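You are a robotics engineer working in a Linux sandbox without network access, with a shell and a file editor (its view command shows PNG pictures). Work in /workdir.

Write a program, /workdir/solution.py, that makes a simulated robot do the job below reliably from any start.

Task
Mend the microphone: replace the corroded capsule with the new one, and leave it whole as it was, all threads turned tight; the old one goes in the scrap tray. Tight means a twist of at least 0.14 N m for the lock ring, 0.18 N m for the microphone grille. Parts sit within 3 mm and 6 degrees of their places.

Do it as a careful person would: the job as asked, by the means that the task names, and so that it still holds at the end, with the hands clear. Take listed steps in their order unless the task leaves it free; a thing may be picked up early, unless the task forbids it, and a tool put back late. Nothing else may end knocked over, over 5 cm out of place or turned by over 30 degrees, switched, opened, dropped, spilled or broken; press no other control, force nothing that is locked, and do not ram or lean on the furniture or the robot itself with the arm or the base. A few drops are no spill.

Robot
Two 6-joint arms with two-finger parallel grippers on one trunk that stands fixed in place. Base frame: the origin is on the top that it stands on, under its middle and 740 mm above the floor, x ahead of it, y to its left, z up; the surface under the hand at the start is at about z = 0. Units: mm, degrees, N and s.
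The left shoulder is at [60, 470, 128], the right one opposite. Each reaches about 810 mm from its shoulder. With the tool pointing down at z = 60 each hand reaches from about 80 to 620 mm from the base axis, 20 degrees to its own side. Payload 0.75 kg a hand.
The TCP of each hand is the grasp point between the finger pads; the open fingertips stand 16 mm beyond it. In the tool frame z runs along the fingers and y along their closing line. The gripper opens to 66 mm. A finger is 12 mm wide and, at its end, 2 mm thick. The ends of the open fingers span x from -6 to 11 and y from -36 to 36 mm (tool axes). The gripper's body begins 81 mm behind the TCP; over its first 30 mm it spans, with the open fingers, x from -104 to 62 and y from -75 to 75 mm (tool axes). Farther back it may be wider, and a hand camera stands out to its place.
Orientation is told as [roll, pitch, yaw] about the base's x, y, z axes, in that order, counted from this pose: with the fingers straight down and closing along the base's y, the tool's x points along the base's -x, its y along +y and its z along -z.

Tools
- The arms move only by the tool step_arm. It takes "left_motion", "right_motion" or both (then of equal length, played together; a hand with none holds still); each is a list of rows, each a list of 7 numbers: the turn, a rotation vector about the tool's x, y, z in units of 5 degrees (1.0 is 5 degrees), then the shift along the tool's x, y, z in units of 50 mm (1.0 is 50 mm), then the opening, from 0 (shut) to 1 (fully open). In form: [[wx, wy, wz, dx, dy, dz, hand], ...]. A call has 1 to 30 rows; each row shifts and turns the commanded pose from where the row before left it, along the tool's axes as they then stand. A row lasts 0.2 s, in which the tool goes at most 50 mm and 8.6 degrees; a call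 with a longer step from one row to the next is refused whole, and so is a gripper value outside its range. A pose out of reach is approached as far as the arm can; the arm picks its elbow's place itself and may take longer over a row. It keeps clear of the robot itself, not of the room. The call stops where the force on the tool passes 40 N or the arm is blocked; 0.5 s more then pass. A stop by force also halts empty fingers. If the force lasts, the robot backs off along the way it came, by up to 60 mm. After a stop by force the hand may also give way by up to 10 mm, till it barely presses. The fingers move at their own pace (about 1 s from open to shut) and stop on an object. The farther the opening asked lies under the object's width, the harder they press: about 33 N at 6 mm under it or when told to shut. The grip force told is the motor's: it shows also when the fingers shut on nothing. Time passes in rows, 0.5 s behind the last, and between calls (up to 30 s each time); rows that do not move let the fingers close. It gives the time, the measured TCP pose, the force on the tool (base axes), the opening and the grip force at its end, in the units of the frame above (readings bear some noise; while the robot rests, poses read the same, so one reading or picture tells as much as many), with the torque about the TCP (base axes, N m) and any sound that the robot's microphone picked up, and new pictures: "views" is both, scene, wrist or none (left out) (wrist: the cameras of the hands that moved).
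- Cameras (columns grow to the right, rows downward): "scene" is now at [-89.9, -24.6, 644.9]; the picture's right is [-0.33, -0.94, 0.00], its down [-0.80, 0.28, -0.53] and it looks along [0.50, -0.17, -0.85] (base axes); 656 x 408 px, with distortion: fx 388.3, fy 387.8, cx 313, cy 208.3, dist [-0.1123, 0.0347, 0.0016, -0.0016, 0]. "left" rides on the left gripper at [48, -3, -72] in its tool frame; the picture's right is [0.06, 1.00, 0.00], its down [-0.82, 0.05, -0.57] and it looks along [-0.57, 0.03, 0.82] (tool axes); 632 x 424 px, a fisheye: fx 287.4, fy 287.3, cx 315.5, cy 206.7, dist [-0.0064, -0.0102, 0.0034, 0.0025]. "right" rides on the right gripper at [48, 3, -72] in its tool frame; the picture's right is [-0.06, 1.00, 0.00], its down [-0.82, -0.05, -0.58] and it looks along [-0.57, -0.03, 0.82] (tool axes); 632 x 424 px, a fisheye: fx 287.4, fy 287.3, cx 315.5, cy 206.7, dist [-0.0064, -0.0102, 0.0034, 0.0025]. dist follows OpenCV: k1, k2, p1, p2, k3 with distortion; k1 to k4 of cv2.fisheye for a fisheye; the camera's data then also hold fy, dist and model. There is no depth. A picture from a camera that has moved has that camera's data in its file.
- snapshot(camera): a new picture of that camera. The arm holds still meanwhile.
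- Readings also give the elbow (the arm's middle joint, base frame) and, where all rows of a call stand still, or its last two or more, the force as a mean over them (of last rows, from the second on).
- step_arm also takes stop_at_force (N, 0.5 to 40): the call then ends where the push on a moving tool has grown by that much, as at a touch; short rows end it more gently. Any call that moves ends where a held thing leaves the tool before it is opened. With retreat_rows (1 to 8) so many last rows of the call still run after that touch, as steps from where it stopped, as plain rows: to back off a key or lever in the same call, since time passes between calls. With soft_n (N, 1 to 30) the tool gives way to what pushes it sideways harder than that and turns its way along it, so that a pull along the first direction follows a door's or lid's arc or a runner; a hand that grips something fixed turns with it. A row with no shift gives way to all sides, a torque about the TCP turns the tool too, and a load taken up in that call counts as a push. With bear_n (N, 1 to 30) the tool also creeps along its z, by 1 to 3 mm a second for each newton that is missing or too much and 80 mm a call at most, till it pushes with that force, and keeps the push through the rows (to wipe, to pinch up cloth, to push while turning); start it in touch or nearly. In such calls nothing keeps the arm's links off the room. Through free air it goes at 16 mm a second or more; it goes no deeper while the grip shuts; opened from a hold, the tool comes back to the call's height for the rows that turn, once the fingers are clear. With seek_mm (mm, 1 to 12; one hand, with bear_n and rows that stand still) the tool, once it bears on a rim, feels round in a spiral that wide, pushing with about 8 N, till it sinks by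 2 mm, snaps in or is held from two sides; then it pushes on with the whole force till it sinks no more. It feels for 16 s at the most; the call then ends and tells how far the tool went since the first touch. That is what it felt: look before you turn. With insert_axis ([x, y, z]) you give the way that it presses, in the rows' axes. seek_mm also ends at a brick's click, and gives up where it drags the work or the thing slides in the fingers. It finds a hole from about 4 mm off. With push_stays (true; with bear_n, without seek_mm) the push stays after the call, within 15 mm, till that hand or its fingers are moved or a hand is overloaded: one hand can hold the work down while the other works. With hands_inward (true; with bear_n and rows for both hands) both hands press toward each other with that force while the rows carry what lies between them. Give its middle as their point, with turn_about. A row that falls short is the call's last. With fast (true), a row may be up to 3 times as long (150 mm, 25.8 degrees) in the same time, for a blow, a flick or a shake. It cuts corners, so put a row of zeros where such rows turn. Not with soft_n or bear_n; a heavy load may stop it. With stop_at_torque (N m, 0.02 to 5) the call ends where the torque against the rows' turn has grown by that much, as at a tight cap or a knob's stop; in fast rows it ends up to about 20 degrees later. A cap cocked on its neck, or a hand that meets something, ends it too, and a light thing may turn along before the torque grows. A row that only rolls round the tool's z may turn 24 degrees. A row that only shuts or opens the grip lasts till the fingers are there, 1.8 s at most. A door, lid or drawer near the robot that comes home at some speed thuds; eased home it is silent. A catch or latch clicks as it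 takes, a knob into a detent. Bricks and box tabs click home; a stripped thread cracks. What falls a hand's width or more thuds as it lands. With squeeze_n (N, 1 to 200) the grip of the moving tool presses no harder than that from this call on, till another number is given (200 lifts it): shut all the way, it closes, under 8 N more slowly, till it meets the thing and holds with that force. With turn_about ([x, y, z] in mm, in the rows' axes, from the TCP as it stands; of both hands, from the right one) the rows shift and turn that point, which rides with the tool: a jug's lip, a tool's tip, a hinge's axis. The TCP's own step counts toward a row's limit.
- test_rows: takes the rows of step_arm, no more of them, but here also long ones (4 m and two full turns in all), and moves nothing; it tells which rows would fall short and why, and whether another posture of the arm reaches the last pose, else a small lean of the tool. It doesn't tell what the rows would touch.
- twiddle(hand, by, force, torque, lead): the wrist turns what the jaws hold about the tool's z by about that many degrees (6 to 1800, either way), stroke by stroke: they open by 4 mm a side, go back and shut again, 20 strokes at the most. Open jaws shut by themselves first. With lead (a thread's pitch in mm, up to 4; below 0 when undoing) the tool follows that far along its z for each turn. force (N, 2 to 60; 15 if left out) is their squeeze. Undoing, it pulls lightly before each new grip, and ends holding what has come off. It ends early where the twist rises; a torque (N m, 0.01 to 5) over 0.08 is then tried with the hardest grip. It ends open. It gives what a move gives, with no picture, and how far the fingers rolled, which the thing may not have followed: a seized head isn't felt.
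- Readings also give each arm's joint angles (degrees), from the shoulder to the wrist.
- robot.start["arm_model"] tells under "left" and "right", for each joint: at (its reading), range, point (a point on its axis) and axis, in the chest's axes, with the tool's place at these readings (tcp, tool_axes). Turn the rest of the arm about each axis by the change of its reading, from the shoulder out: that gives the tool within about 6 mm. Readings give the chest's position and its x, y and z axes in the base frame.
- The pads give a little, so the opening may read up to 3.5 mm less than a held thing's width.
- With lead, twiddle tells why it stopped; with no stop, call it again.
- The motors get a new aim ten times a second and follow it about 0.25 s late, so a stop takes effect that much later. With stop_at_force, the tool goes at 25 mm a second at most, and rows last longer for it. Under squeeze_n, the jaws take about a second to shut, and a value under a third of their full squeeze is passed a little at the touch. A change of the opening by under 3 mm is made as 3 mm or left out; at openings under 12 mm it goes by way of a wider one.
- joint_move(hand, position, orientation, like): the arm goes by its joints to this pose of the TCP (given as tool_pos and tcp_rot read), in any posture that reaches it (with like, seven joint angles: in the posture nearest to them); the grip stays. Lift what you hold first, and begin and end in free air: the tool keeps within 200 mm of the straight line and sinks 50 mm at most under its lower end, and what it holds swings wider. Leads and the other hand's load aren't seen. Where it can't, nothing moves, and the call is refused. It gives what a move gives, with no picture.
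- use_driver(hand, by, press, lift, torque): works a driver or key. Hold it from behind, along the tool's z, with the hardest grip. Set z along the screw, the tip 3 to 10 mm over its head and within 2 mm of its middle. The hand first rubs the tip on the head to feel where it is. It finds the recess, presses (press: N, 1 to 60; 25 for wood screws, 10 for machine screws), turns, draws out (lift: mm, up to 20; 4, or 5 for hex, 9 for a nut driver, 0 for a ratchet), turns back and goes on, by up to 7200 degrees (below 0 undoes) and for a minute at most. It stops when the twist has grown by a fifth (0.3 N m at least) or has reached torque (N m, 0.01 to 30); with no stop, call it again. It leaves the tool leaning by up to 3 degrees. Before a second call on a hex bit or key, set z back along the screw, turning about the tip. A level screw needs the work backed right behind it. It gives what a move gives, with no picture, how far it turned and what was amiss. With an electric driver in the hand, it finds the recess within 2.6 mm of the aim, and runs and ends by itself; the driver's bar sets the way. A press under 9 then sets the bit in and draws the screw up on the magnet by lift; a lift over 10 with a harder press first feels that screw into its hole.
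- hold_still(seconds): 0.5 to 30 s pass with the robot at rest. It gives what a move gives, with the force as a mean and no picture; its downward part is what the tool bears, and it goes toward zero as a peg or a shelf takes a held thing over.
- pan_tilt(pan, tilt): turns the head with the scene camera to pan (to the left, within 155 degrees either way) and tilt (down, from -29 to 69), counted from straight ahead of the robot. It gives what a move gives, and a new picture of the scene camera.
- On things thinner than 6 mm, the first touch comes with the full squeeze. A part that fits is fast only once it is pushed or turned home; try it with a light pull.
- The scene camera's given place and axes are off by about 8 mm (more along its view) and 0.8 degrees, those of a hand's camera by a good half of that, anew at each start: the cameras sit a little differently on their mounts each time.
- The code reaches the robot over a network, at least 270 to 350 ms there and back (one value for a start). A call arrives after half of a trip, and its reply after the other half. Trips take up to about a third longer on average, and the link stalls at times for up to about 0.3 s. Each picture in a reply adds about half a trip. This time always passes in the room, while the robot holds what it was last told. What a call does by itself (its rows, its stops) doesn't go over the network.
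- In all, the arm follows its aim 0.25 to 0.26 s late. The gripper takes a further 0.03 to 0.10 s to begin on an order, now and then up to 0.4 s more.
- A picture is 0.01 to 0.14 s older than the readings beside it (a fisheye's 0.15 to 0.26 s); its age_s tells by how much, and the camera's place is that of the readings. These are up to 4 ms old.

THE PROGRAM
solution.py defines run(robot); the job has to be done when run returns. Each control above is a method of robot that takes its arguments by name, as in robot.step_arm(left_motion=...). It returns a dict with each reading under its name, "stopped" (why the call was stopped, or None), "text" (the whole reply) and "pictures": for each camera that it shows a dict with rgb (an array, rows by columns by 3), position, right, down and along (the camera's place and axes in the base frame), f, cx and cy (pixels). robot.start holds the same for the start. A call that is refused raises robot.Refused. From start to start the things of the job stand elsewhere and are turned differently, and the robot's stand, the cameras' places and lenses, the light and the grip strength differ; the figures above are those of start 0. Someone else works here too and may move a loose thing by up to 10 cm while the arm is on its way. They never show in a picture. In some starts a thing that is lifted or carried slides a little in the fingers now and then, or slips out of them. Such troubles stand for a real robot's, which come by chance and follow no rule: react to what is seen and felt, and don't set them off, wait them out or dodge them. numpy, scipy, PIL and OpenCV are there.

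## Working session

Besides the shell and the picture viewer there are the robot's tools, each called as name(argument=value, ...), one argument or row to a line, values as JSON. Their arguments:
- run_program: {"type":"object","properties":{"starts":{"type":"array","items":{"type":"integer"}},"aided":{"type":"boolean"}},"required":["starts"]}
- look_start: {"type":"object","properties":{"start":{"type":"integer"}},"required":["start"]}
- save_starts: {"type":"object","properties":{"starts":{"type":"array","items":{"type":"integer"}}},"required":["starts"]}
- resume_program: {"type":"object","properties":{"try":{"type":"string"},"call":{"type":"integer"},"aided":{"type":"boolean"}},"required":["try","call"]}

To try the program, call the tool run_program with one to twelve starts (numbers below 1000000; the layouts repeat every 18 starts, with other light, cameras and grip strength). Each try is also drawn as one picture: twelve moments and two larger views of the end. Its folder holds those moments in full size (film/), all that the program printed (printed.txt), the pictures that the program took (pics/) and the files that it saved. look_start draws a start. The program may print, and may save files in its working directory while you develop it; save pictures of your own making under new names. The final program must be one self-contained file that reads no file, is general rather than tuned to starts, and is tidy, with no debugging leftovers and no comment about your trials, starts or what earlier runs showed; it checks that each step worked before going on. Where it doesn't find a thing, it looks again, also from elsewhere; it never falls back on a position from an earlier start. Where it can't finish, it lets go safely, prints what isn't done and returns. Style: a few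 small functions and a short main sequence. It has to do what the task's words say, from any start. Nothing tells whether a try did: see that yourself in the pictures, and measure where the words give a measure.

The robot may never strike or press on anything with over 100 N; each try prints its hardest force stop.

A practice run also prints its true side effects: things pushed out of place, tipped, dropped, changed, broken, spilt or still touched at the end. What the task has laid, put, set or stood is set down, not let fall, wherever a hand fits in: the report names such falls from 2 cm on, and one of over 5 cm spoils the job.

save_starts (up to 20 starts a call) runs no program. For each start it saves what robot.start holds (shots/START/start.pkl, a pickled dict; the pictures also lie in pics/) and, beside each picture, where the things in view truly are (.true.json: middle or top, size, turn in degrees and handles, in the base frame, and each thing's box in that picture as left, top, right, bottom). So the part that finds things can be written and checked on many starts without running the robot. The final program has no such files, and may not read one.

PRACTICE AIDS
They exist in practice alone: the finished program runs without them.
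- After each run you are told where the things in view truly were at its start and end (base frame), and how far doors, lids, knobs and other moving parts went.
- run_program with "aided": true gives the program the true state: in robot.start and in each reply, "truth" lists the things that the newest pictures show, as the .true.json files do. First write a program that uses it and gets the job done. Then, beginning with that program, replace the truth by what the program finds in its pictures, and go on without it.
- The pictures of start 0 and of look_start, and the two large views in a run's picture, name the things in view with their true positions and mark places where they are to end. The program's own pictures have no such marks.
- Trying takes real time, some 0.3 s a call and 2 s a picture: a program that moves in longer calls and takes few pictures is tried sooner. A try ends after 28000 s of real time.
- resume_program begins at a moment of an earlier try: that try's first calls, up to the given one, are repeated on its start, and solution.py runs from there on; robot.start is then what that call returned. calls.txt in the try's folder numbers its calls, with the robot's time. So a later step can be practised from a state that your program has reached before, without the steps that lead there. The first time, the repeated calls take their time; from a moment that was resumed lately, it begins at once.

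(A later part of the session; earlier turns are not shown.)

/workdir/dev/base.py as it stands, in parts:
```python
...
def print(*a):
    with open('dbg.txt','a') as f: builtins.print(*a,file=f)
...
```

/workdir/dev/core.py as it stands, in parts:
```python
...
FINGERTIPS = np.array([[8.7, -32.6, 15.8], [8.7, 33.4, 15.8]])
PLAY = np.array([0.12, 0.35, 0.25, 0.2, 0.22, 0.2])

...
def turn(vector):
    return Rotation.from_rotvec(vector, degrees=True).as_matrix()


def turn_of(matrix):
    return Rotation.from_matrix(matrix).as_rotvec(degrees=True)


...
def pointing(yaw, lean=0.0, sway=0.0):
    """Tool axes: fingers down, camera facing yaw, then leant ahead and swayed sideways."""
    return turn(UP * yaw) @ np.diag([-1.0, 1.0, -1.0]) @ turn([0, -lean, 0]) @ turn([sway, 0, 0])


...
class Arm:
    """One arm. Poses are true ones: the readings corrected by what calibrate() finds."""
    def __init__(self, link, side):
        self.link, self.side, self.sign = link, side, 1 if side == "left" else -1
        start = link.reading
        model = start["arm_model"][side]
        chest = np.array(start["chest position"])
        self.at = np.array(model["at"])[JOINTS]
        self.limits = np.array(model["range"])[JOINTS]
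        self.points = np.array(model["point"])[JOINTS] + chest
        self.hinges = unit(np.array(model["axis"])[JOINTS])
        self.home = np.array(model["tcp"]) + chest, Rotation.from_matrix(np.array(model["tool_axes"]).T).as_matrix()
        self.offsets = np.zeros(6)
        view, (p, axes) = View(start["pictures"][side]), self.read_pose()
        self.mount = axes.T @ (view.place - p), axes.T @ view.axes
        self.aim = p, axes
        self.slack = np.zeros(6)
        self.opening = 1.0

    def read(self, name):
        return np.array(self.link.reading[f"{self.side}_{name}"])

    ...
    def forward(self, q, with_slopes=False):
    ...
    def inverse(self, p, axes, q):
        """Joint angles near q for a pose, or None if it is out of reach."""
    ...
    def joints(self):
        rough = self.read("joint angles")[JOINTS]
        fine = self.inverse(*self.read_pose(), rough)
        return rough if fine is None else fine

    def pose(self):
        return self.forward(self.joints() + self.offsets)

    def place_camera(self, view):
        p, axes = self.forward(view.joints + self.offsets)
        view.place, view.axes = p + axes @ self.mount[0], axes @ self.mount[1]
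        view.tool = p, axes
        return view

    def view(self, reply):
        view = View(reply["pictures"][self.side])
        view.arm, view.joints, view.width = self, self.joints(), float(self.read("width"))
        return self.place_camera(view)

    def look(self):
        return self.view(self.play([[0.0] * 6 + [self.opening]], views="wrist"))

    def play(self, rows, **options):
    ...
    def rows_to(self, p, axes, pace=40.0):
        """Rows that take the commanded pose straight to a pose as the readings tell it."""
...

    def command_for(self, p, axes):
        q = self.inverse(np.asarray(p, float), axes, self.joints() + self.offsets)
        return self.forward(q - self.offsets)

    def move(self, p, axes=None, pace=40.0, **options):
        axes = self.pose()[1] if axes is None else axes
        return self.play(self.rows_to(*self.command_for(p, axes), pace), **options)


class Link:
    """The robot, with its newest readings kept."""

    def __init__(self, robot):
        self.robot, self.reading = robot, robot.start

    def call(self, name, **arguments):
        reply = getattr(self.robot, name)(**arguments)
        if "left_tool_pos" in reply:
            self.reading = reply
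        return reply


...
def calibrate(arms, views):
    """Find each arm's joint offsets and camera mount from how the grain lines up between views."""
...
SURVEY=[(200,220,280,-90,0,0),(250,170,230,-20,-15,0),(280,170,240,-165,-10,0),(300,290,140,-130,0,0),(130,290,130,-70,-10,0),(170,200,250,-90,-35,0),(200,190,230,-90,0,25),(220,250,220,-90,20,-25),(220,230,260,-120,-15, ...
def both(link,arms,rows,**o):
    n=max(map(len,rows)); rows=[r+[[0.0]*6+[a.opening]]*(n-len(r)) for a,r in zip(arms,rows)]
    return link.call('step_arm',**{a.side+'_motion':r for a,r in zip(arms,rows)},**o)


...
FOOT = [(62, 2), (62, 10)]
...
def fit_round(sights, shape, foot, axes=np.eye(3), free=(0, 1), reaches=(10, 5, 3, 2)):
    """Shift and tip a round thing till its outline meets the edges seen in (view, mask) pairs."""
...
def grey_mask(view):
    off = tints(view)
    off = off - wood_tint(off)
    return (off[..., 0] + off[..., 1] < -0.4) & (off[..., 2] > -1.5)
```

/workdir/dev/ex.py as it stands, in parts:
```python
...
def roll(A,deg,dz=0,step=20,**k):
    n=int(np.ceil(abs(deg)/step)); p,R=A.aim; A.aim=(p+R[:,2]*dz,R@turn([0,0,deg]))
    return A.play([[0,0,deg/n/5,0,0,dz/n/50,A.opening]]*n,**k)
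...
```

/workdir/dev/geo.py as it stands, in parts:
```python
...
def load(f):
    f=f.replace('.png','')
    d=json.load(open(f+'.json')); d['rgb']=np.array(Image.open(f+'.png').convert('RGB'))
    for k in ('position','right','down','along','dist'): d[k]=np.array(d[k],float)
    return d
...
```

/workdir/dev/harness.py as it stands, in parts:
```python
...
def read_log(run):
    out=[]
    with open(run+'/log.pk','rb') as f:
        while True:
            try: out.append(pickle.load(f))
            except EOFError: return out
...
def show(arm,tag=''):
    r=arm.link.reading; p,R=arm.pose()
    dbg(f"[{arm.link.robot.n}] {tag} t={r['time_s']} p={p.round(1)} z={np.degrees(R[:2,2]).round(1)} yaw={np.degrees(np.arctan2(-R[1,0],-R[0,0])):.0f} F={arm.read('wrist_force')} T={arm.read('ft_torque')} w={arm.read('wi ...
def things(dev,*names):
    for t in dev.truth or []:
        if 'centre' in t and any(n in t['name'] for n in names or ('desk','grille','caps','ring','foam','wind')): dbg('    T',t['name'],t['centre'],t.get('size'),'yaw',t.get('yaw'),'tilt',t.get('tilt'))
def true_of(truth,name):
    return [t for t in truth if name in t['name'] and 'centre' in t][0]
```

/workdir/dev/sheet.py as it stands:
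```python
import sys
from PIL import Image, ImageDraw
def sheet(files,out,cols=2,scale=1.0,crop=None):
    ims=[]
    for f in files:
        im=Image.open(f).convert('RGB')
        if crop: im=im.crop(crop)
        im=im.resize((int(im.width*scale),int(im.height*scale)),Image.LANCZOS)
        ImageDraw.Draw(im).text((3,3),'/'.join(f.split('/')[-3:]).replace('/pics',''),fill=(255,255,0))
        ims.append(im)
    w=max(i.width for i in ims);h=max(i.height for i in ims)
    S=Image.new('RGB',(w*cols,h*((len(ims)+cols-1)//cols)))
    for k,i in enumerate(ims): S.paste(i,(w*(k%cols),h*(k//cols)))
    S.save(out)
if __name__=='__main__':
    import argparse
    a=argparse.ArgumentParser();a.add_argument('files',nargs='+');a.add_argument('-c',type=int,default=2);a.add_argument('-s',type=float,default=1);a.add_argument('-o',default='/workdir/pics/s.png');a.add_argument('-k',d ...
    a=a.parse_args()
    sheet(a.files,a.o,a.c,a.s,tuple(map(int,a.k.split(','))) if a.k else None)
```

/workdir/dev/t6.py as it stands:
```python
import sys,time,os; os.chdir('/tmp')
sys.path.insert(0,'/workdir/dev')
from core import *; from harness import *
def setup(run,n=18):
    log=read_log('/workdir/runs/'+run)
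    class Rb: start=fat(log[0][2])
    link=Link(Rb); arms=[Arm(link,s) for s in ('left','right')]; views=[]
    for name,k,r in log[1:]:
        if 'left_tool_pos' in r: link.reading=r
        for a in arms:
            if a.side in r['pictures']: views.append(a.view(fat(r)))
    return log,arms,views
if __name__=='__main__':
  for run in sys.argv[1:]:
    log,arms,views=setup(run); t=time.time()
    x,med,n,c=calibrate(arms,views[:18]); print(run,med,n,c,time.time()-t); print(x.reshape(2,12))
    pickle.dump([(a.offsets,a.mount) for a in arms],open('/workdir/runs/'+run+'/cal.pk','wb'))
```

```bash
cd /workdir; for d in $(ls -d runs/009*); do cat $d/dbg.txt; done
```

```text
zero 6.0 [0.7 4.3 1. ] [ 0.12 -0.07  0.2 ] [ 0.22  0.84 -1.13  0.11  0.21  0.04] [-2.9  9.  -4.7]
zero 7.1 [0.7 4.2 1.1] [ 0.03 -0.1   0.2 ] [ 0.22  0.9  -1.21  0.1   0.32  0.04] [-1.9  8.  -4.1]
zero 8.2 [0.8 4.1 1.2] [ 0.03 -0.1   0.2 ] [ 0.23  0.86 -1.13  0.1   0.28  0.04] [-3.1  7.6 -4.4]
zero 9.3 [0.8 4.  1.3] [ 0.03 -0.1   0.2 ] [ 0.23  0.83 -1.07  0.1   0.25  0.04] [-1.5  6.8 -3.6]
zero 10.4 [0.8 4.  1.4] [ 0.03 -0.1   0.2 ] [ 0.23  0.83 -1.04  0.1   0.22  0.04] [-1.8  6.  -2.9]
zero 11.5 [0.8 3.9 1.4] [ 0.03 -0.1   0.2 ] [ 0.22  0.81 -1.01  0.1   0.21  0.04] [-2.6  5.6 -2. ]
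zero 12.5 [0.9 3.8 1.5] [ 0.03 -0.1   0.2 ] [ 0.23  0.77 -0.93  0.1   0.17  0.04] [-2.3  6.  -1.8]
zero 13.6 [0.9 3.8 1.5] [ 0.03 -0.1   0.2 ] [ 0.23  0.77 -0.93  0.1   0.17  0.04] [-2.2  5.3 -1.8]
tiny 14.7 [1.1 3.8 1.4] [ 0.03 -0.1   0.2 ] [ 0.25  0.76 -0.94  0.1   0.19  0.07] [-2.1  5.1 -2.8]
tiny 15.7 [1.1 3.7 1.4] [ 0.03 -0.1   0.2 ] [ 0.25  0.73 -0.89  0.1   0.17  0.06] [-1.6  4.2 -1.5]
tiny 16.8 [1.1 3.7 1.4] [ 0.03 -0.1   0.2 ] [ 0.25  0.73 -0.9   0.1   0.18  0.06] [-1.7  4.2 -1.1]
tiny 17.9 [1.1 3.6 1.5] [ 0.03 -0.1   0.2 ] [ 0.24  0.7  -0.83  0.1   0.13  0.06] [-1.6  5.2 -2.2]
tiny 18.9 [1.2 3.6 1.5] [ 0.03 -0.1   0.2 ] [ 0.25  0.7  -0.82  0.1   0.14  0.07] [-2.1  4.8 -2.4]
tiny 19.9 [1.2 3.5 1.5] [ 0.03 -0.1   0.2 ] [ 0.25  0.67 -0.77  0.1   0.11  0.06] [-1.8  5.2 -1.3]
tiny 21.0 [1.2 3.5 1.5] [ 0.03 -0.1   0.2 ] [ 0.25  0.67 -0.79  0.1   0.12  0.06] [-1.2  4.4 -2.6]
tiny 22.1 [1.2 3.4 1.5] [ 0.03 -0.1   0.2 ] [ 0.24  0.65 -0.74  0.1   0.1   0.06] [-1.2  4.2 -1.8]
roll 23.3 [1.2 3.4 1.5] [ 0.05 -0.13  0.4 ] [ 0.23  0.64 -0.72  0.14  0.09 -0.15] [-3.4  7.3 -2.8]
roll 24.7 [1.2 3.  1. ] [ 0.27 -0.24  0.2 ] [ 0.13  0.41 -0.46  0.32 -0.12 -0.02] [-1.5  7.5 -3.4]
roll 25.9 [1.  2.7 1. ] [ 0.23 -0.22  0.7 ] [ 0.11  0.38 -0.42  0.29 -0.11 -0.54] [-1.   4.4 -1.4]
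roll 27.2 [1.1 1.5 0.4] [ 0.15 -0.17 -0.  ] [ 0.1   0.17 -0.19  0.21 -0.05  0.13] [-3.1  7.9 -3.5]
roll 28.6 [1.2 1.3 0.6] [ 0.23 -0.22  0.6 ] [ 0.07  0.05  0.04  0.29 -0.23 -0.48] [-2.2  6.8 -2.5]
roll 29.8 [ 1.7 -0.   0.3] [ 0.05 -0.19 -0.1 ] [ 0.11 -0.15  0.3   0.2  -0.12  0.24] [-1.4  3.6 -1.5]
down 30.9 [ 1.7 -0.   2.3] [ 0.15 -0.17  0.2 ] [ 0.1  -0.32  0.95  0.21 -0.71 -0.06] [ 1.1 -1.2  1.3]
down 31.9 [ 1.9 -0.6  3.1] [-0.04 -0.22  0.2 ] [ 0.11 -0.33  1.12  0.19 -0.67 -0.06] [ 0.7 -3.7  3.2]
down 32.9 [ 1.7 -0.5  3.1] [ 0.05 -0.19  0.2 ] [ 0.09 -0.37  1.18  0.2  -0.79 -0.08] [ 0.7 -3.1  3.6]
down 33.9 [ 1.6 -0.3  1.6] [ 0.25 -0.14  0.2 ] [ 0.07 -0.42  0.98  0.22 -0.74 -0.09] [ 2.1 -5.1  3.3]
down 35.0 [ 1.8 -0.8 -0.4] [ 0.34 -0.11  0.2 ] [ 0.07 -0.58  0.84  0.23 -0.54 -0.1 ] [ 2.6 -5.1  3.2]
down 36.2 [ 2. -1.  1.] [ 0.25 -0.14  0.2 ] [ 0.09 -0.59  1.13  0.22 -0.72 -0.08] [ 1.6 -4.3  3. ]
down 37.3 [ 1.7 -0.7 -1. ] [0.41 0.01 0.2 ] [ 0.1  -0.62  0.79  0.14 -0.56 -0.08] [ 3.5 -5.7  3.3]
down 38.4 [ 1.9 -0.8 -0.9] [0.41 0.01 0.2 ] [ 0.12 -0.66  0.87  0.14 -0.6  -0.07] [ 2.2 -5.7  2.9]
down 39.4 [ 1.9 -0.8 -3.5] [0.51 0.03 0.3 ] [ 0.12 -0.69  0.41  0.15 -0.22 -0.17] [ 2.8 -7.1  2.8]
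down 40.5 [ 1.6 -0.6 -3.3] [0.61 0.06 0.3 ] [ 0.09 -0.7   0.48  0.16 -0.36 -0.2 ] [ 2.3 -5.9  2. ]
y 41.6 [ 1.6 -1.1 -3.2] [0.61 0.06 0.3 ] [ 0.06 -0.82  0.68  0.16 -0.45 -0.22] [ 1.  -5.6  1.7]
y 42.6 [ 1.3 -1.1 -5. ] [0.7  0.09 0.3 ] [ 0.03 -0.84  0.37  0.17 -0.21 -0.26] [ 2.3 -9.1  2.6]
y 43.7 [ 1.3 -1.3 -6.1] [0.8  0.11 0.3 ] [ 0.01 -0.95  0.33  0.18 -0.17 -0.27] [ 2.9 -8.7  2.5]
y 44.7 [ 1.3 -1.7 -6.2] [0.8  0.11 0.3 ] [-0.   -1.04  0.45  0.18 -0.2  -0.29] [ 3.3 -9.8  2.4]
y 45.8 [ 0.8 -1.2 -7.1] [0.99 0.16 0.3 ] [-0.05 -1.04  0.27  0.2  -0.22 -0.33] [ 3.9 -9.6  3.6]
y 46.8 [ 0.7 -1.6 -7. ] [0.89 0.14 0.3 ] [-0.07 -1.03  0.28  0.19 -0.13 -0.36] [  3.9 -10.2   2.6]
y 47.9 [ 0.7 -1.5 -6.9] [0.89 0.14 0.3 ] [-0.07 -1.01  0.27  0.19 -0.14 -0.35] [ 4.5 -9.8  2.1]
y 48.9 [ 0.7 -1.9 -6.8] [0.89 0.14 0.3 ] [-0.09 -1.1   0.43  0.19 -0.21 -0.37] [ 4.  -9.8  1.2]
hold 54.7 [ 0.4 -1.6 -6.2] [0.89 0.14 0.3 ] [-0.11 -1.02  0.41  0.19 -0.28 -0.39] [ 3.4 -7.8  1.9]
hold 60.5 [ 0.3 -0.9 -5.8] [0.8  0.11 0.3 ] [-0.08 -0.78  0.11  0.18 -0.12 -0.37] [ 2.5 -6.2  1.1]
hold 66.4 [ 0.4 -0.7 -5.2] [0.7  0.09 0.3 ] [-0.06 -0.67  0.05  0.17 -0.07 -0.35] [ 1.2 -4.1  0.7]
hold 72.2 [ 0.2 -0.6 -4.5] [0.61 0.06 0.3 ] [-0.07 -0.56  0.01  0.16 -0.04 -0.36] [ 0.9 -4.1  0.5]
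```

```bash
cd /workdir; cat > dev/t10.py <<'E'
from t6 import *
def track(run,side='left'):
    log=read_log('/workdir/runs/'+run)
    class Rb: start=fat(log[0][2])
    link=Link(Rb); A=Arm(link,side); p,R=A.aim; out=[]
    for name,k,r in log[1:]:
        if 'left_tool_pos' not in r: continue
        link.reading=r; rows=k.get(side+'_motion',[])
        for row in rows: p=p+R@np.array(row[3:6])*50; R=R@turn(np.array(row[:3])*5)
        q=A.joints(); u=A.inverse(p,R,q); J=A.forward(q,True)[2]
        F=np.array(r.get(side+'_mean force',r[side+'_wrist_force'])); T=np.array(r[side+'_ft_torque'])
        tau=-(J[:3].T@F*180/np.pi/1000+J[3:].T@T)
        out.append((name,np.abs(rows).sum(0)[:6].sum() if rows else 0,q,u-q,tau))
    return out
if __name__=='__main__':
    o=track('009_start2')
    for n,m,q,lag,tau in o[1:]: print(round(m,2),lag.round(2),tau.round(2))
E
python3 dev/t10.py
```

```text
9.25 [ 0.3   1.1  -1.68  0.01  0.48  0.2 ] [ 0.18 -0.65 -2.22  0.01 -1.57  0.01]
0.0 [ 0.22  0.84 -1.13  0.11  0.21  0.04] [ 0.08 -0.96 -2.52 -0.03 -1.65  0.  ]
0.0 [ 0.22  0.9  -1.21  0.1   0.32  0.04] [-0.01 -0.92 -2.37 -0.04 -1.54  0.01]
0.0 [ 0.23  0.86 -1.13  0.1   0.28  0.04] [ 0.05 -0.72 -2.13 -0.03 -1.44  0.01]
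0.0 [ 0.23  0.83 -1.07  0.1   0.25  0.04] [ 0.01 -0.67 -1.94 -0.05 -1.34  0.04]
0.0 [ 0.23  0.83 -1.04  0.1   0.22  0.04] [ 0.03 -0.66 -1.91 -0.03 -1.29  0.02]
0.0 [ 0.22  0.81 -1.01  0.1   0.21  0.04] [-0.02 -0.59 -1.77 -0.06 -1.22  0.  ]
0.0 [ 0.23  0.77 -0.93  0.1   0.17  0.04] [-0.07 -0.43 -1.52 -0.09 -1.07  0.04]
0.0 [ 0.23  0.77 -0.93  0.1   0.17  0.04] [ 0.12 -0.23 -1.34 -0.01 -1.01  0.  ]
0.0 [ 0.25  0.76 -0.94  0.1   0.19  0.07] [ 0.   -0.41 -1.39 -0.05 -0.99  0.03]
0.0 [ 0.25  0.73 -0.89  0.1   0.17  0.06] [-0.03 -0.39 -1.41 -0.05 -1.03  0.05]
0.0 [ 0.25  0.73 -0.9   0.1   0.18  0.06] [ 0.02 -0.24 -1.17 -0.04 -0.89  0.02]
0.0 [ 0.24  0.7  -0.83  0.1   0.13  0.06] [ 0.04 -0.38 -1.43 -0.03 -1.04 -0.01]
0.0 [ 0.25  0.7  -0.82  0.1   0.14  0.07] [-0.05 -0.39 -1.33 -0.1  -0.92  0.  ]
0.0 [ 0.25  0.67 -0.77  0.1   0.11  0.06] [-0.01 -0.42 -1.3  -0.08 -0.9   0.  ]
0.0 [ 0.25  0.67 -0.79  0.1   0.12  0.06] [ 0.11 -0.27 -1.11  0.02 -0.81 -0.04]
0.0 [ 0.24  0.65 -0.74  0.1   0.1   0.06] [-0.17 -0.29 -1.05 -0.1  -0.74  0.04]
8.0 [ 0.23  0.64 -0.72  0.14  0.09 -0.15] [-0.25 -0.56 -2.11 -0.12 -1.64  0.01]
8.0 [ 0.13  0.41 -0.46  0.32 -0.12 -0.02] [ 0.6  -0.82 -2.13  0.16 -1.46  0.03]
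8.0 [ 0.11  0.38 -0.42  0.29 -0.11 -0.54] [ 0.31 -0.36 -1.25  0.09 -1.04  0.  ]
8.0 [ 0.1   0.17 -0.19  0.21 -0.05  0.13] [-0.03 -0.65 -2.17  0.04 -1.52  0.02]
8.0 [ 0.07  0.05  0.04  0.29 -0.23 -0.48] [ 0.19 -0.55 -1.9   0.03 -1.5   0.01]
8.0 [ 0.11 -0.15  0.3   0.2  -0.12  0.24] [ 0.01 -0.16 -0.86  0.05 -0.6  -0.01]
0.04 [ 0.1  -0.32  0.95  0.21 -0.71 -0.06] [ 0.3   0.29  0.44  0.18  0.13 -0.02]
0.04 [ 0.11 -0.33  1.12  0.19 -0.67 -0.06] [-0.33  1.    1.36 -0.1   0.58  0.  ]
0.04 [ 0.09 -0.37  1.18  0.2  -0.79 -0.08] [-0.25  1.26  1.42  0.    0.48  0.03]
0.04 [ 0.07 -0.42  0.98  0.22 -0.74 -0.09] [0.05 0.88 1.68 0.05 0.92 0.  ]
0.04 [ 0.07 -0.58  0.84  0.23 -0.54 -0.1 ] [0.24 0.87 1.73 0.16 0.98 0.03]
0.04 [ 0.09 -0.59  1.13  0.22 -0.72 -0.08] [-0.02  0.9   1.52  0.05  0.79 -0.01]
0.04 [ 0.1  -0.62  0.79  0.14 -0.56 -0.08] [0.54 0.87 1.93 0.23 1.16 0.02]
0.04 [ 0.12 -0.66  0.87  0.14 -0.6  -0.07] [ 0.02  0.74  1.75  0.04  1.07 -0.03]
0.04 [ 0.12 -0.69  0.41  0.15 -0.22 -0.17] [-0.01  0.59  2.   -0.03  1.36  0.02]
0.04 [ 0.09 -0.7   0.48  0.16 -0.36 -0.2 ] [-0.01  0.33  1.56 -0.    1.11  0.01]
0.01 [ 0.06 -0.82  0.68  0.16 -0.45 -0.22] [-0.54  0.21  1.31 -0.24  0.93  0.02]
0.01 [ 0.03 -0.84  0.37  0.17 -0.21 -0.26] [-0.57  0.38  2.26 -0.28  1.67  0.02]
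0.01 [ 0.01 -0.95  0.33  0.18 -0.17 -0.27] [-0.21  0.36  2.22 -0.08  1.65  0.  ]
0.01 [-0.   -1.04  0.45  0.18 -0.2  -0.29] [-0.23  0.28  2.45 -0.14  1.94  0.  ]
0.01 [-0.05 -1.04  0.27  0.2  -0.22 -0.33] [0.04 0.81 2.79 0.02 1.9  0.03]
0.01 [-0.07 -1.03  0.28  0.19 -0.13 -0.36] [ 0.03  0.37  2.66 -0.04  2.09 -0.06]
0.01 [-0.07 -1.01  0.27  0.19 -0.14 -0.35] [0.27 0.09 2.43 0.12 2.   0.03]
0.01 [-0.09 -1.1   0.43  0.19 -0.21 -0.37] [ 0.1  -0.29  2.16  0.02  1.99 -0.02]
0 [-0.11 -1.02  0.41  0.19 -0.28 -0.39] [-0.05  0.23  2.13 -0.03  1.67  0.01]
0 [-0.08 -0.78  0.11  0.18 -0.12 -0.37] [-0.03  0.09  1.59 -0.03  1.3  -0.03]
0 [-0.06 -0.67  0.05  0.17 -0.07 -0.35] [ 0.01 -0.    1.17  0.01  1.   -0.02]
0 [-0.07 -0.56  0.01  0.16 -0.04 -0.36] [-0.03 -0.11  0.86 -0.01  0.8  -0.02]
```

```bash
cd /workdir; cat > solution.py <<'E'
import sys; sys.path.insert(0,'/workdir/dev')
from ex import *
PL=np.array([0.1,0.45,0.35,0.15,0.15,0.12])
def step(A,p,R,gain=1.0):
    now=A.joints(); goal=A.inverse(np.array(p,float),R,now+A.offsets)-A.offsets
    way=np.clip((goal-now)/0.1,-1,1)
    u=goal+A.slack+PL*way
    A.play(A.rows_to(*A.forward(u)))
    A.slack=A.slack+gain*(goal-A.joints())
def run(robot):
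    dev=Dev(robot); link=Link(dev); arms=[Arm(link,s) for s in ('left','right')]
    both(link,arms,[a.rows_to(np.array([230,330*a.sign,260],float),pointing(-70*a.sign)) for a in arms])
    A=arms[0]; rng=np.random.default_rng(1)
    for k in range(6):
        P=np.array([230,30,215])+rng.uniform(-1,1,3)*[30,30,5] if k<3 else np.array([200,230,90])+rng.uniform(-1,1,3)*[30,30,5]
        if k==3: A.move((200,230,220),pointing(-75))
        R=pointing(-75); out=[]
        for i in range(6):
            step(A,P,R,.8); p,Q=A.pose(); out.append(f"{(p-P).round(1)} {np.linalg.norm(turn_of(Q@R.T)[:2]):.1f}")
        dbg(*out)
        out=[]
        for i in range(4):
            roll(A,150*(-1)**i); p,Q=A.pose(); out.append(f"{(p-P).round(1)} {np.degrees(np.linalg.norm(Q[:2,2])):.1f}")
        dbg('   roll',*out)
E
```

```text
(no output)
```

run_program(
  starts=[2,7],
  aided=true,
)

```text
start 2: the program ran to its end; ended at 105 s after 62 calls; force stops 0; side effects: none; picture: runs/010_start2/film.png
truly, at the start (base frame, mm): desk microphone middle [176.0, 15.0, 60.0], turned -108.0 degrees; new capsule middle [225.0, 170.0, 29.0], turned -90.0 degrees; microphone grille middle [176.0, 15.0, 134.0], turned -108.0 degrees; scrap tray top [229.0, -184.0, 4.0], turned -71.0 degrees; scrap tray middle [229.0, -184.0, 15.0], turned -71.0 degrees; microphone board middle [285.0, 220.0, 11.0], turned -90.0 degrees; microphone leaflet middle [571.0, -28.0, 133.0], turned -95.0 degrees; blue plug middle [449.0, 296.0, 15.0], turned 49.0 degrees; blue plug middle [487.0, 296.0, 15.0], turned 42.0 degrees; red plug middle [521.0, 296.0, 15.0], turned 42.0 degrees; teal t-shirt middle [522.0, -352.0, 44.0], its own corners (two of the hem, then the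 upper outer ends) [[428.0, -360.0, 4.0], [532.0, -334.0, 2.0], [441.0, -481.0, 12.0], [453.0, -293.0, 1.0]], the middle of its top edge [632.0, -384.0, 4.0], 12% lying open; red plug middle [559.0, 296.0, 15.0], turned 76.0 degrees; blue patch lead middle [468.0, 393.0, 11.0]
truly, at the end (base frame, mm): desk microphone middle [176.0, 15.0, 60.0], turned -108.0 degrees; new capsule middle [225.0, 170.0, 29.0], turned -90.0 degrees; microphone grille middle [176.0, 15.0, 134.0], turned -108.0 degrees; scrap tray top [229.0, -184.0, 4.0], turned -71.0 degrees; microphone board middle [285.0, 220.0, 11.0], turned -90.0 degrees; blue plug middle [449.0, 296.0, 15.0], turned 49.0 degrees; scrap tray middle [229.0, -184.0, 15.0], turned -71.0 degrees; blue plug middle [487.0, 296.0, 15.0], turned 42.0 degrees; blue patch lead middle [468.0, 393.0, 11.0]; red plug middle [521.0, 296.0, 15.0], turned 42.0 degrees; teal t-shirt middle [522.0, -352.0, 44.0], its own corners (two of the hem, then the upper outer ends) [[428.0, -360.0, 4.0], [532.0, -334.0, 2.0], [441.0, -481.0, 12.0], [453.0, -293.0, 1.0]], the middle of its top edge [632.0, -384.0, 4.0], 12% lying open; red plug middle [559.0, 296.0, 15.0], turned 76.0 degrees; short lead board middle [540.0, 360.0, 5.0], turned -90.0 degrees; red patch lead middle [540.0, 392.0, 11.0]; orange plug middle [593.0, 296.0, 15.0], turned 54.0 degrees; microphone leaflet middle [571.0, -28.0, 133.0], turned -95.0 degrees

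start 7: the program ran to its end; ended at 104 s after 62 calls; force stops 0; side effects: none; picture: runs/010_start7/film.png
truly, at the start (base frame, mm): desk microphone middle [174.0, 61.0, 60.0], turned -115.0 degrees; new capsule middle [155.0, 221.0, 18.0], turned 115.0 degrees; microphone grille middle [174.0, 61.0, 134.0], turned -115.0 degrees; scrap tray top [197.0, -134.0, 4.0], turned -78.0 degrees; blue plug middle [449.0, 346.0, 15.0], turned 49.0 degrees; blue patch lead middle [468.0, 443.0, 11.0]; blue plug middle [487.0, 346.0, 15.0], turned 42.0 degrees; red plug middle [521.0, 346.0, 15.0], turned 42.0 degrees; red patch lead middle [540.0, 442.0, 11.0]; short lead board middle [540.0, 410.0, 5.0], turned -90.0 degrees; microphone board middle [285.0, 270.0, 11.0], turned -90.0 degrees; red plug middle [559.0, 346.0, 15.0], turned 76.0 degrees; orange plug middle [593.0, 346.0, 15.0], turned 54.0 degrees; orange patch lead middle [612.0, 443.0, 11.0]; orange plug middle [631.0, 346.0, 15.0], turned 153.0 degrees; teal t-shirt middle [522.0, -302.0, 44.0], its own corners (two of the hem, then the upper outer ends) [[428.0, -310.0, 4.0], [532.0, -283.0, 2.0], [441.0, -431.0, 12.0], [453.0, -243.0, 1.0]], the middle of its top edge [632.0, -334.0, 4.0], 12% lying open
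truly, at the end (base frame, mm): desk microphone middle [174.0, 61.0, 60.0], turned -115.0 degrees; new capsule middle [155.0, 221.0, 18.0], turned 115.0 degrees; microphone grille middle [174.0, 61.0, 134.0], turned -115.0 degrees; scrap tray top [197.0, -134.0, 4.0], turned -78.0 degrees; microphone board middle [285.0, 270.0, 11.0], turned -90.0 degrees; blue plug middle [449.0, 346.0, 15.0], turned 49.0 degrees; scrap tray middle [197.0, -134.0, 15.0], turned -78.0 degrees; blue plug middle [487.0, 346.0, 15.0], turned 42.0 degrees; red plug middle [521.0, 346.0, 15.0], turned 42.0 degrees; teal t-shirt middle [522.0, -302.0, 44.0], its own corners (two of the hem, then the upper outer ends) [[428.0, -310.0, 4.0], [532.0, -283.0, 2.0], [441.0, -431.0, 12.0], [453.0, -243.0, 1.0]], the middle of its top edge [632.0, -334.0, 4.0], 12% lying open; blue patch lead middle [468.0, 443.0, 11.0]; red plug middle [559.0, 346.0, 15.0], turned 76.0 degrees; short lead board middle [540.0, 410.0, 5.0], turned -90.0 degrees; microphone leaflet middle [569.0, 13.0, 133.0], turned -91.0 degrees; red patch lead middle [540.0, 442.0, 11.0]; orange plug middle [593.0, 346.0, 15.0], turned 54.0 degrees
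```

```bash
cd /workdir; for d in $(ls -d runs/010*); do cat $d/dbg.txt; done
```

```text
[ 2.3  3.9 -2.3] 0.1 [-0.   0.4 -0. ] 0.0 [-0.7 -1.1  0.8] 0.0 [-0.9 -0.8  0.9] 0.1 [-0.6 -1.5  0.5] 0.1 [-0.8 -0.7 -1.5] 0.1
   roll [-0.1 -0.4 -1.7] 0.3 [ 0.4 -0.1 -1.6] 0.1 [-0.   0.1 -1.5] 0.2 [ 0.1 -0.  -1.3] 0.2
[ 0.8  1.3 -0.2] 0.2 [ 0.8 -0.7  0.4] 0.3 [-0.8 -0.1 -2.7] 0.4 [ 0.1  0.5 -0.4] 0.3 [ 1.  -0.1 -0. ] 0.0 [ 0.7 -0.1 -1.6] 0.1
   roll [-0.1 -0.6 -1.1] 0.1 [-0.  -0.8 -1.3] 0.2 [-0.2 -0.7 -0.6] 0.1 [-0.1  0.3 -0.6] 0.1
[ 0.9 -1.5 -0.7] 0.1 [ 0.7 -0.5 -0.1] 0.1 [-0.9 -0.1  0.1] 0.3 [-0.2  0.2 -1.6] 0.1 [0.1 0.7 0.6] 0.3 [-0.8 -0.2  4. ] 0.2
   roll [-0.9 -1.1  4.1] 0.5 [-1.7 -1.   3.8] 0.4 [-0.7 -1.4  3.9] 0.5 [-1.1 -0.6  5.1] 0.4
[1.  1.7 2.4] 0.8 [-0.5  1.1 -1.5] 0.1 [-0.9  0.1  0.1] 0.2 [-0.3 -1.4  0.3] 0.2 [-0.5 -1.  -0.1] 0.2 [-0.2 -0.1  0. ] 0.1
   roll [-0.1 -0.4  0. ] 0.1 [-0.5  0.1  0. ] 0.2 [ 0.4 -0.6 -0.3] 0.1 [-0.8  0.3  0. ] 0.1
[-0.1  0.8 -1.7] 0.2 [ 0.3 -0.  -0.4] 0.1 [-0.2 -0.6  1.8] 0.3 [-0.5 -0.3  1.2] 0.2 [-0.6  0.2 -0.6] 0.3 [ 0.3  0.8 -0.2] 0.2
   roll [ 0.7 -0.6  0.9] 0.4 [ 1.2 -1.   1. ] 0.6 [ 1.  -0.1  1.1] 0.4 [ 1.2 -0.4  1.3] 0.5
[ 1.7  1.  -0.9] 0.3 [-0.7  0.1 -0.4] 0.3 [-0.8  0.1 -0.1] 0.3 [-0.1 -1.6  1.7] 0.5 [-0.1  0.4  0.2] 0.1 [-0.6  1.4 -0.1] 0.4
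   roll [-0.1 -0.8 -0.5] 0.1 [-0.   0.1 -1.6] 0.4 [-0.  -0.  -1.3] 0.4 [-0.  -0.1 -1.1] 0.4
[ 1.5 -0.4 -2.4] 0.6 [ 0.9 -0.  -1.8] 0.6 [ 0.8 -0.4 -2.5] 0.5 [-1.2  0.1 -2.3] 0.3 [ 0.1  0.6 -1.1] 0.2 [-0.2 -0.   1. ] 0.1
   roll [-0.5 -0.4  2. ] 0.3 [-0.7 -0.3  0.7] 0.1 [-1.2 -0.4  0.8] 0.3 [-0.6 -1.   1. ] 0.3
[0.8 1.8 1.3] 0.2 [-0.1 -0.   1.3] 0.2 [ 0.7 -0.3 -0.7] 0.2 [-0.5 -0.2 -0.3] 0.4 [ 0.6 -0.1 -2.5] 0.3 [ 0.1 -1.   0.7] 0.1
   roll [-0.7 -1.8  1.4] 0.4 [-1.  -1.7  1.8] 0.5 [-1.5 -1.8  1.3] 0.6 [-1.9 -0.7  3.3] 0.5
[-0.7 -0.5 -2.3] 0.1 [-1.2 -0.4 -1.8] 0.1 [-0.8 -0.6  3.2] 0.2 [ 0.5 -0.3 -2.7] 0.0 [-0.3  1.4 -2.7] 0.4 [0.3 0.  1.1] 0.2
   roll [ 0.  -0.6  3.3] 0.4 [ 0.9 -0.9  4.1] 0.6 [-0.2  0.1  4.7] 0.3 [ 0.2 -0.1  5.2] 0.5
[ 2.1 -0.7  6.5] 0.9 [ 1.1 -0.1  0.5] 0.3 [ 0.1 -0.3  0.5] 0.4 [-1.5 -0.9  0.2] 0.4 [ 0.6  1.1 -0.1] 0.2 [-0.3  0.4 -0.4] 0.3
   roll [-0.4 -1.  -0.2] 0.0 [-0.5 -1.4 -0.1] 0.2 [-0.1 -1.7 -0.1] 0.2 [-0.1 -1.9 -0.1] 0.3
[ 0.5 -0.4 -0.9] 0.1 [ 1.2 -0.1 -0.4] 0.3 [ 0.2 -0.6  0.9] 0.3 [-0.3 -0.3  0.3] 0.1 [0.2 0.1 0.3] 0.1 [-0.5 -0.4  0.3] 0.2
   roll [-1.3 -0.9 -0.6] 0.2 [-1.8 -0.5 -0.7] 0.2 [-2.  -0.1 -1.1] 0.4 [-2.3 -0.  -1. ] 0.2
[-2.4  1.  -2.3] 0.2 [-0.7 -0.3  0.1] 0.1 [-0.3 -0.3  0.3] 0.2 [-0.3 -0.3  0.3] 0.2 [1.8 0.7 0.3] 0.5 [ 0.4 -0.3  0.5] 0.1
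   roll [-0.4 -0.  -0.4] 0.2 [-0.6  0.4 -0.4] 0.3 [-0.6  0.3 -0.3] 0.4 [-0.3  0.4 -0.2] 0.2
```

```bash
cd /workdir; python3 - <<'E'
import pickle,numpy as np
s=pickle.load(open('shots/2/start.pkl','rb'))
for k in ('left','right'): print(s['arm_model'][k]['range'])
E
python3 - <<'E'
import re
s=open('/workdir/dev/core.py').read()
a=s.index('    def command_for'); b=s.index('class Link')
s=s[:a]+'''    def bearing(self, p):
        """The direction from the shoulder to a point, as a yaw."""
        return np.degrees(np.arctan2(*(p - self.points[0])[1::-1]))

    def twist(self):
        """How far the hand is turned from the middle of its roll, anticlockwise from above."""
        return self.sign * self.joints()[5]

    def down(self, p, twist=None):
        return pointing(self.bearing(p) + (self.twist() if twist is None else twist))

    def move(self, p, axes, pace=40.0, free=True, **options):
        """One straight move that allows for each joint's friction; in free air it learns the sag."""
        now = self.joints()
        goal = self.inverse(p, axes, now + self.offsets) - self.offsets
        command = goal + self.sag + PLAY * np.clip((goal - now) / 0.15, -1, 1)
        reply = self.play(self.rows_to(*self.forward(command), pace), **options)
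        if free and not reply["stopped"]:
            self.sag = np.clip(self.sag + 0.7 * (goal - self.joints()), -3, 3)
        return reply

    def settle(self, p, axes, within=0.7, pace=40.0):
        for _ in range(8):
            miss = self.pose()[0] - p
            if np.hypot(*miss[:2]) < within and abs(miss[2]) < 2 * within and np.linalg.norm(turn_of(self.pose()[1] @ axes.T)) < within:
                return
            self.move(p, axes, pace)

    def roll(self, angle, rise=0.0, step=22.0, **options):
        """Turn the hand anticlockwise, as seen from above, about its own axis."""
        count = int(abs(angle) / step) + 1
        p, axes = self.aim
        self.aim = p - axes[:, 2] * rise, axes @ turn([0, 0, -angle])
        return self.play([[0.0, 0.0, -angle / count / 5, 0.0, 0.0, -rise / count / 50, self.opening]] * count, **options)

    def grip(self, width, **options):
        self.play([[0.0] * 6 + [float(np.clip(width / 66, 0, 1))]], **options)
        return float(self.read("width"))


'''+s[b:]
s=s.replace('self.slack = np.zeros(6)','self.sag = np.zeros(6)').replace('PLAY = np.array([0.12, 0.35, 0.25, 0.2, 0.22, 0.2])','PLAY = np.array([0.08, 0.4, 0.3, 0.12, 0.12, 0.1])')
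open('/workdir/dev/core.py','w').write(s)
E
cat > dev/ex.py <<'E'
from core import *; from harness import *
def begin(robot,replay=None,upto=0):
    dev=Dev(robot,replay,upto); link=Link(dev); arms=[Arm(link,s) for s in ('left','right')]; views=[]
    for x,y,z,yaw,lean,sway in SURVEY:
        both(link,arms,[a.rows_to(np.array([x,y*a.sign,z],float),pointing(yaw*a.sign,lean,sway*a.sign)) for a in arms])
        r=both(link,arms,[[[0.0]*6+[1.0]]]*2,views='wrist'); views+=[a.view(r) for a in arms]
    key='/workdir/dev/cache_%s.pk'%abs(int(dev.start['pictures']['left']['rgb'].sum()))
    if os.path.exists(key):
        for a,(o,m) in zip(arms,pickle.load(open(key,'rb'))): a.offsets,a.mount=o,m
        for v in views: v.arm.place_camera(v)
    else:
        dbg(calibrate(arms,views)[:3]); pickle.dump([(a.offsets,a.mount) for a in arms],open(key,'wb'))
    both(link,arms,[a.rows_to(np.array([230,330*a.sign,260],float),pointing(-70*a.sign)) for a in arms])
    return dev,link,arms,views
def seen(dev,cam='scene'):
    dev.snapshot(camera=cam); things(dev)
def foot_of(v,m,free=(0,1)):
    f,a,q=fit_round([(v,grey_mask(v))],FOOT,m,free=free); dbg('   foot',f.round(1),round(q,2),'hand-foot',(v.tool[0]-f).round(1)); return f
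def at(m,z): return np.array([m[0],m[1],z],float)
def glide(A,p,R,step=12,within=1.0):
    a=A.pose()[0]; n=int(abs(a[2]-p[2])/step)+1
    for z in np.linspace(a[2],p[2],n+1)[1:]:
        A.move(at(p,z),R,pace=8)
    A.settle(p,R,within)
E
cat > solution.py <<'E'
import sys; sys.path.insert(0,'/workdir/dev')
from ex import *
def run(robot):
    dev,link,(L,R),views=begin(robot)
    m=np.array(true_of(dev.start['truth'],'desk')['centre'])*[1,1,0]
    A=L
    m=foot_of(views[0],m)
    A.settle(at(m,205),A.down(m,0),2); m=foot_of(A.look(),m)
    glide(A,at(m,138),A.down(m,0)); show(A,'around'); m=foot_of(A.look(),m)
    for i in range(4):
        A.roll(-165-A.twist()); m=foot_of(A.look(),m)
        A.settle(at(m,138+1.3*i),A.down(m),.6); show(A,'set')
        A.grip(0,squeeze_n=20); show(A,'grip')
        A.roll(330,1.4,step=15); show(A,'turned'); m=foot_of(A.look(),m); things(dev,'desk','grille')
        if i<3: A.grip(66)
    for z in (150,160,172,185,200,215):
        A.move(at(m,z),A.down(m),pace=5); show(A,'lift')
        if z in(150,215): A.look(); things(dev)
    seen(dev)
E
```

```text
[[-175.0, 175.0], [-104.0, 70.0], [0.0, 0.0], [2.0, 178.0], [-175.0, 175.0], [-105.0, 126.0], [-175.0, 175.0]]
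[[-175.0, 175.0], [-104.0, 70.0], [0.0, 0.0], [2.0, 178.0], [-175.0, 175.0], [-105.0, 126.0], [-175.0, 175.0]]
```

run_program(
  starts=[2],
  aided=true,
)

```text
start 2: the program ran to its end; ended at 139 s after 78 calls; force stops 0; side effects: mic grille is still touched; picture: runs/011_start2/film.png
truly, at the start (base frame, mm): desk microphone middle [176.0, 15.0, 60.0], turned -108.0 degrees; new capsule middle [225.0, 170.0, 29.0], turned -90.0 degrees; microphone grille middle [176.0, 15.0, 134.0], turned -108.0 degrees; scrap tray top [229.0, -184.0, 4.0], turned -71.0 degrees; scrap tray middle [229.0, -184.0, 15.0], turned -71.0 degrees; microphone board middle [285.0, 220.0, 11.0], turned -90.0 degrees; microphone leaflet middle [571.0, -28.0, 133.0], turned -95.0 degrees; blue plug middle [449.0, 296.0, 15.0], turned 49.0 degrees; blue plug middle [487.0, 296.0, 15.0], turned 42.0 degrees; red plug middle [521.0, 296.0, 15.0], turned 42.0 degrees; teal t-shirt middle [522.0, -352.0, 44.0], its own corners (two of the hem, then the upper outer ends) [[428.0, -360.0, 4.0], [532.0, -334.0, 2.0], [441.0, -481.0, 12.0], [453.0, -293.0, 1.0]], the middle of its top edge [632.0, -384.0, 4.0], 12% lying open; red plug middle [559.0, 296.0, 15.0], turned 76.0 degrees; blue patch lead middle [468.0, 393.0, 11.0]
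truly, at the end (base frame, mm): desk microphone middle [175.0, 15.0, 60.0], turned -108.0 degrees; new capsule middle [225.0, 170.0, 29.0], turned -90.0 degrees; foam sock middle [175.0, 15.0, 141.0], turned -108.0 degrees; lock ring middle [175.0, 15.0, 119.0], turned -108.0 degrees; microphone grille middle [177.0, 17.0, 199.0], turned 141.0 degrees; scrap tray top [229.0, -184.0, 4.0], turned -71.0 degrees; scrap tray middle [229.0, -184.0, 15.0], turned -71.0 degrees; microphone board middle [285.0, 220.0, 11.0], turned -90.0 degrees; teal t-shirt middle [522.0, -352.0, 44.0], its own corners (two of the hem, then the upper outer ends) [[428.0, -360.0, 4.0], [532.0, -334.0, 2.0], [441.0, -481.0, 12.0], [453.0, -293.0, 1.0]], the middle of its top edge [632.0, -384.0, 4.0], 12% lying open; microphone leaflet middle [571.0, -28.0, 133.0], turned -95.0 degrees; blue plug middle [449.0, 296.0, 15.0], turned 49.0 degrees
```

```bash
cd /workdir; for d in $(ls -d runs/011*); do cat $d/dbg.txt; done
```

```text
   foot [175.1  13.8   0. ] 0.9 hand-foot [ 21.9 206.4 280.5]
   foot [175.2  13.3   0. ] 0.68 hand-foot [  0.4   1.1 205.4]
[28] around t=50.5 p=[175.8  12.8 137. ] z=[0.1 0.2] yaw=-76 F=[ 0.9 -1.4  2.2] T=[ 0.15  0.01 -0.02] w=65.9 g=0.1  
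   foot [175.5  13.1   0. ] 0.57 hand-foot [  0.2  -0.1 136.7]
   foot [173.6  12.8   0. ] 0.6 hand-foot [  0.7   0.9 133.8]
[39] set t=64.1 p=[174.4  12.5 138.4] z=[-0.3 -0.3] yaw=119 F=[ 1.2 -6.1  1.2] T=[ 0.2  -0.05 -0.01] w=65.9 g=0.1  
[40] grip t=65.8 p=[174.2  12.6 138.4] z=[-0.2 -0.2] yaw=119 F=[ 0.6 -3.6  0.6] T=[-0.12 -0.14 -0.01] w=49.7 g=18.5  
[41] turned t=71.2 p=[173.7  12.7 139.5] z=[-0.2 -0.3] yaw=89 F=[-0.2  0.3 -3.8] T=[-0.12 -0.39 -0.08] w=49.7 g=18.2  
   foot [173.4  13.3   0. ] 0.63 hand-foot [  0.2  -0.6 139.5]
    T desk microphone [175.0, 15.0, 60.0] [124.0, 124.0, 120.0] yaw -108.0 tilt 0
    T microphone grille [175.0, 15.0, 135.0] [52.0, 52.0, 68.0] yaw -138.0 tilt 0
   foot [173.3  13.4   0. ] 0.64 hand-foot [  0.1   0.4 141.1]
[47] set t=81.3 p=[173.8  13.7 140.5] z=[-0.  0.] yaw=119 F=[ 1.1 -1.1 -0.6] T=[-0.16  0.01 -0.01] w=65.6 g=0.1  
[48] grip t=83.0 p=[173.5  13.4 140.4] z=[ 0.2 -0.1] yaw=119 F=[ 2.5 -6.   4.2] T=[ 0.3  -0.06  0.  ] w=49.7 g=18.7  
[49] turned t=88.4 p=[173.5  13.4 141. ] z=[ 0.4 -0.1] yaw=89 F=[ 0.1 -0.9 -3.1] T=[-0.17 -0.37  0.  ] w=49.7 g=18.6  
   foot [173.4  13.5   0. ] 0.64 hand-foot [  0.2  -0.2 141. ]
    T desk microphone [175.0, 15.0, 60.0] [124.0, 124.0, 120.0] yaw -108.0 tilt 0
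    T microphone grille [175.0, 15.0, 136.0] [52.0, 52.0, 68.0] yaw -168.0 tilt 0
   foot [173.6  13.4   0. ] 0.58 hand-foot [ -1.3   0.5 141.5]
[56] set t=99.9 p=[173.6  13.  141.5] z=[ 0.1 -0.1] yaw=120 F=[-0.7  1.1  0.1] T=[0. 0. 0.] w=65.6 g=0.0  
[57] grip t=101.3 p=[173.7  13.1 140.8] z=[-0.1 -0.2] yaw=120 F=[-0.8 -0.1  2.5] T=[-0.14 -0.07  0.02] w=50.0 g=18.0  
[58] turned t=106.8 p=[173.6  13.3 141.4] z=[ 0.  -0.2] yaw=90 F=[ 0.3 -3.   0.8] T=[-0.06  0.19 -0.05] w=49.7 g=18.0  
   foot [173.6  13.7   0. ] 0.64 hand-foot [  0.1  -0.4 141.4]
    T desk microphone [175.0, 15.0, 60.0] [124.0, 124.0, 120.0] yaw -108.0 tilt 0
    T microphone grille [175.0, 15.0, 137.0] [52.0, 52.0, 68.0] yaw 163.0 tilt 0
   foot [173.2  13.4   0. ] 0.6 hand-foot [  1.6   1.3 140.7]
[66] set t=118.8 p=[172.8  13.1 141.9] z=[ 0.1 -0. ] yaw=119 F=[ 1.9 -6.8  1.9] T=[ 0.11  0.11 -0.01] w=65.9 g=0.1  
[67] grip t=120.4 p=[173.4  13.5 141.8] z=[0.1 0. ] yaw=119 F=[ 2.5 -7.7  2.8] T=[ 0.1   0.29 -0.02] w=49.7 g=18.3  
[68] turned t=125.8 p=[172.9  14.  143.9] z=[0.3 0.1] yaw=89 F=[-0.1  1.  -1.3] T=[ 0.01 -0.05 -0.03] w=49.7 g=18.5  
   foot [173.2  14.    0. ] 0.63 hand-foot [ -0.3  -0.1 144. ]
    T desk microphone [175.0, 15.0, 60.0] [124.0, 124.0, 120.0] yaw -108.0 tilt 0
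    T microphone grille [175.0, 16.0, 139.0] [52.0, 52.0, 68.0] yaw 132.0 tilt 0
[70] lift t=128.5 p=[171.4  14.  148.8] z=[-0.1  0.4] yaw=91 F=[-0.2  1.2 -3.8] T=[-0.11 -0.11 -0.02] w=49.7 g=18.2  
    T desk microphone [175.0, 15.0, 60.0] [124.0, 124.0, 120.0] yaw -108.0 tilt 0
    T new capsule [225.0, 170.0, 29.0] [26.0, 26.0, 36.0] yaw -90.0 tilt 0
    T microphone grille [173.0, 16.0, 144.0] [52.0, 52.0, 68.0] yaw 134.0 tilt 0
[72] lift t=131.1 p=[171.8  13.1 158.4] z=[-0.1  0.2] yaw=93 F=[ 0.2  0.5 -4.3] T=[-0.14  0.01  0.  ] w=49.7 g=18.8  
[73] lift t=132.6 p=[172.7  13.3 173.5] z=[-0.  -0.1] yaw=95 F=[-0.3  1.  -4.5] T=[-0.14 -0.02 -0.01] w=49.7 g=18.5  
[74] lift t=134.0 p=[172.7  13.7 185.3] z=[-0.  -0.1] yaw=97 F=[-0.7  3.4 -3.9] T=[-0.2   0.07 -0.02] w=49.7 g=18.4  
[75] lift t=135.5 p=[175.   14.6 194.8] z=[-0.1 -0.1] yaw=97 F=[-0.6  2.2 -3.7] T=[-0.09 -0.09  0.02] w=49.7 g=18.2  ['left hand out of reach, approached as far as the arm can: row 3 (row 3: joint 6 at its end (1 is at the shoulder); short by 4.0 mm and 1.0 degrees)']
[76] lift t=137.0 p=[174.9  14.9 203. ] z=[-0.1 -0.2] yaw=97 F=[-1.4  4.2 -3. ] T=[-0.13 -0.13  0.01] w=49.7 g=18.8  ['left hand out of reach, approached as far as the arm can: row 3 (row 3: joint 6 at its end (1 is at the shoulder); short by 5.0 mm and 1.0 degrees)']
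    T desk microphone [175.0, 15.0, 60.0] [124.0, 124.0, 120.0] yaw -108.0 tilt 0
    T new capsule [225.0, 170.0, 29.0] [26.0, 26.0, 36.0] yaw -90.0 tilt 0
    T lock ring [175.0, 15.0, 119.0] [38.0, 38.0, 15.0] yaw -108.0 tilt 0
    T microphone grille [177.0, 17.0, 199.0] [52.0, 52.0, 68.0] yaw 141.0 tilt 1
    T desk microphone [175.0, 15.0, 60.0] [124.0, 124.0, 120.0] yaw -108.0 tilt 0
    T new capsule [225.0, 170.0, 29.0] [26.0, 26.0, 36.0] yaw -90.0 tilt 0
    T foam sock [175.0, 15.0, 141.0] [36.0, 36.0, 30.0] yaw -108.0 tilt 0
    T lock ring [175.0, 15.0, 119.0] [38.0, 38.0, 15.0] yaw -108.0 tilt 0
    T microphone grille [177.0, 17.0, 199.0] [52.0, 52.0, 68.0] yaw 141.0 tilt 1
```

```bash
cd /workdir; ls runs/011_start2/pics | grep png | tail -4; python3 dev/sheet.py $(ls runs/011_start2/pics/*left.png | tail -2) -c 2
```

```text
088_left.png
091_left.png
098_left.png
099_scene.png
```

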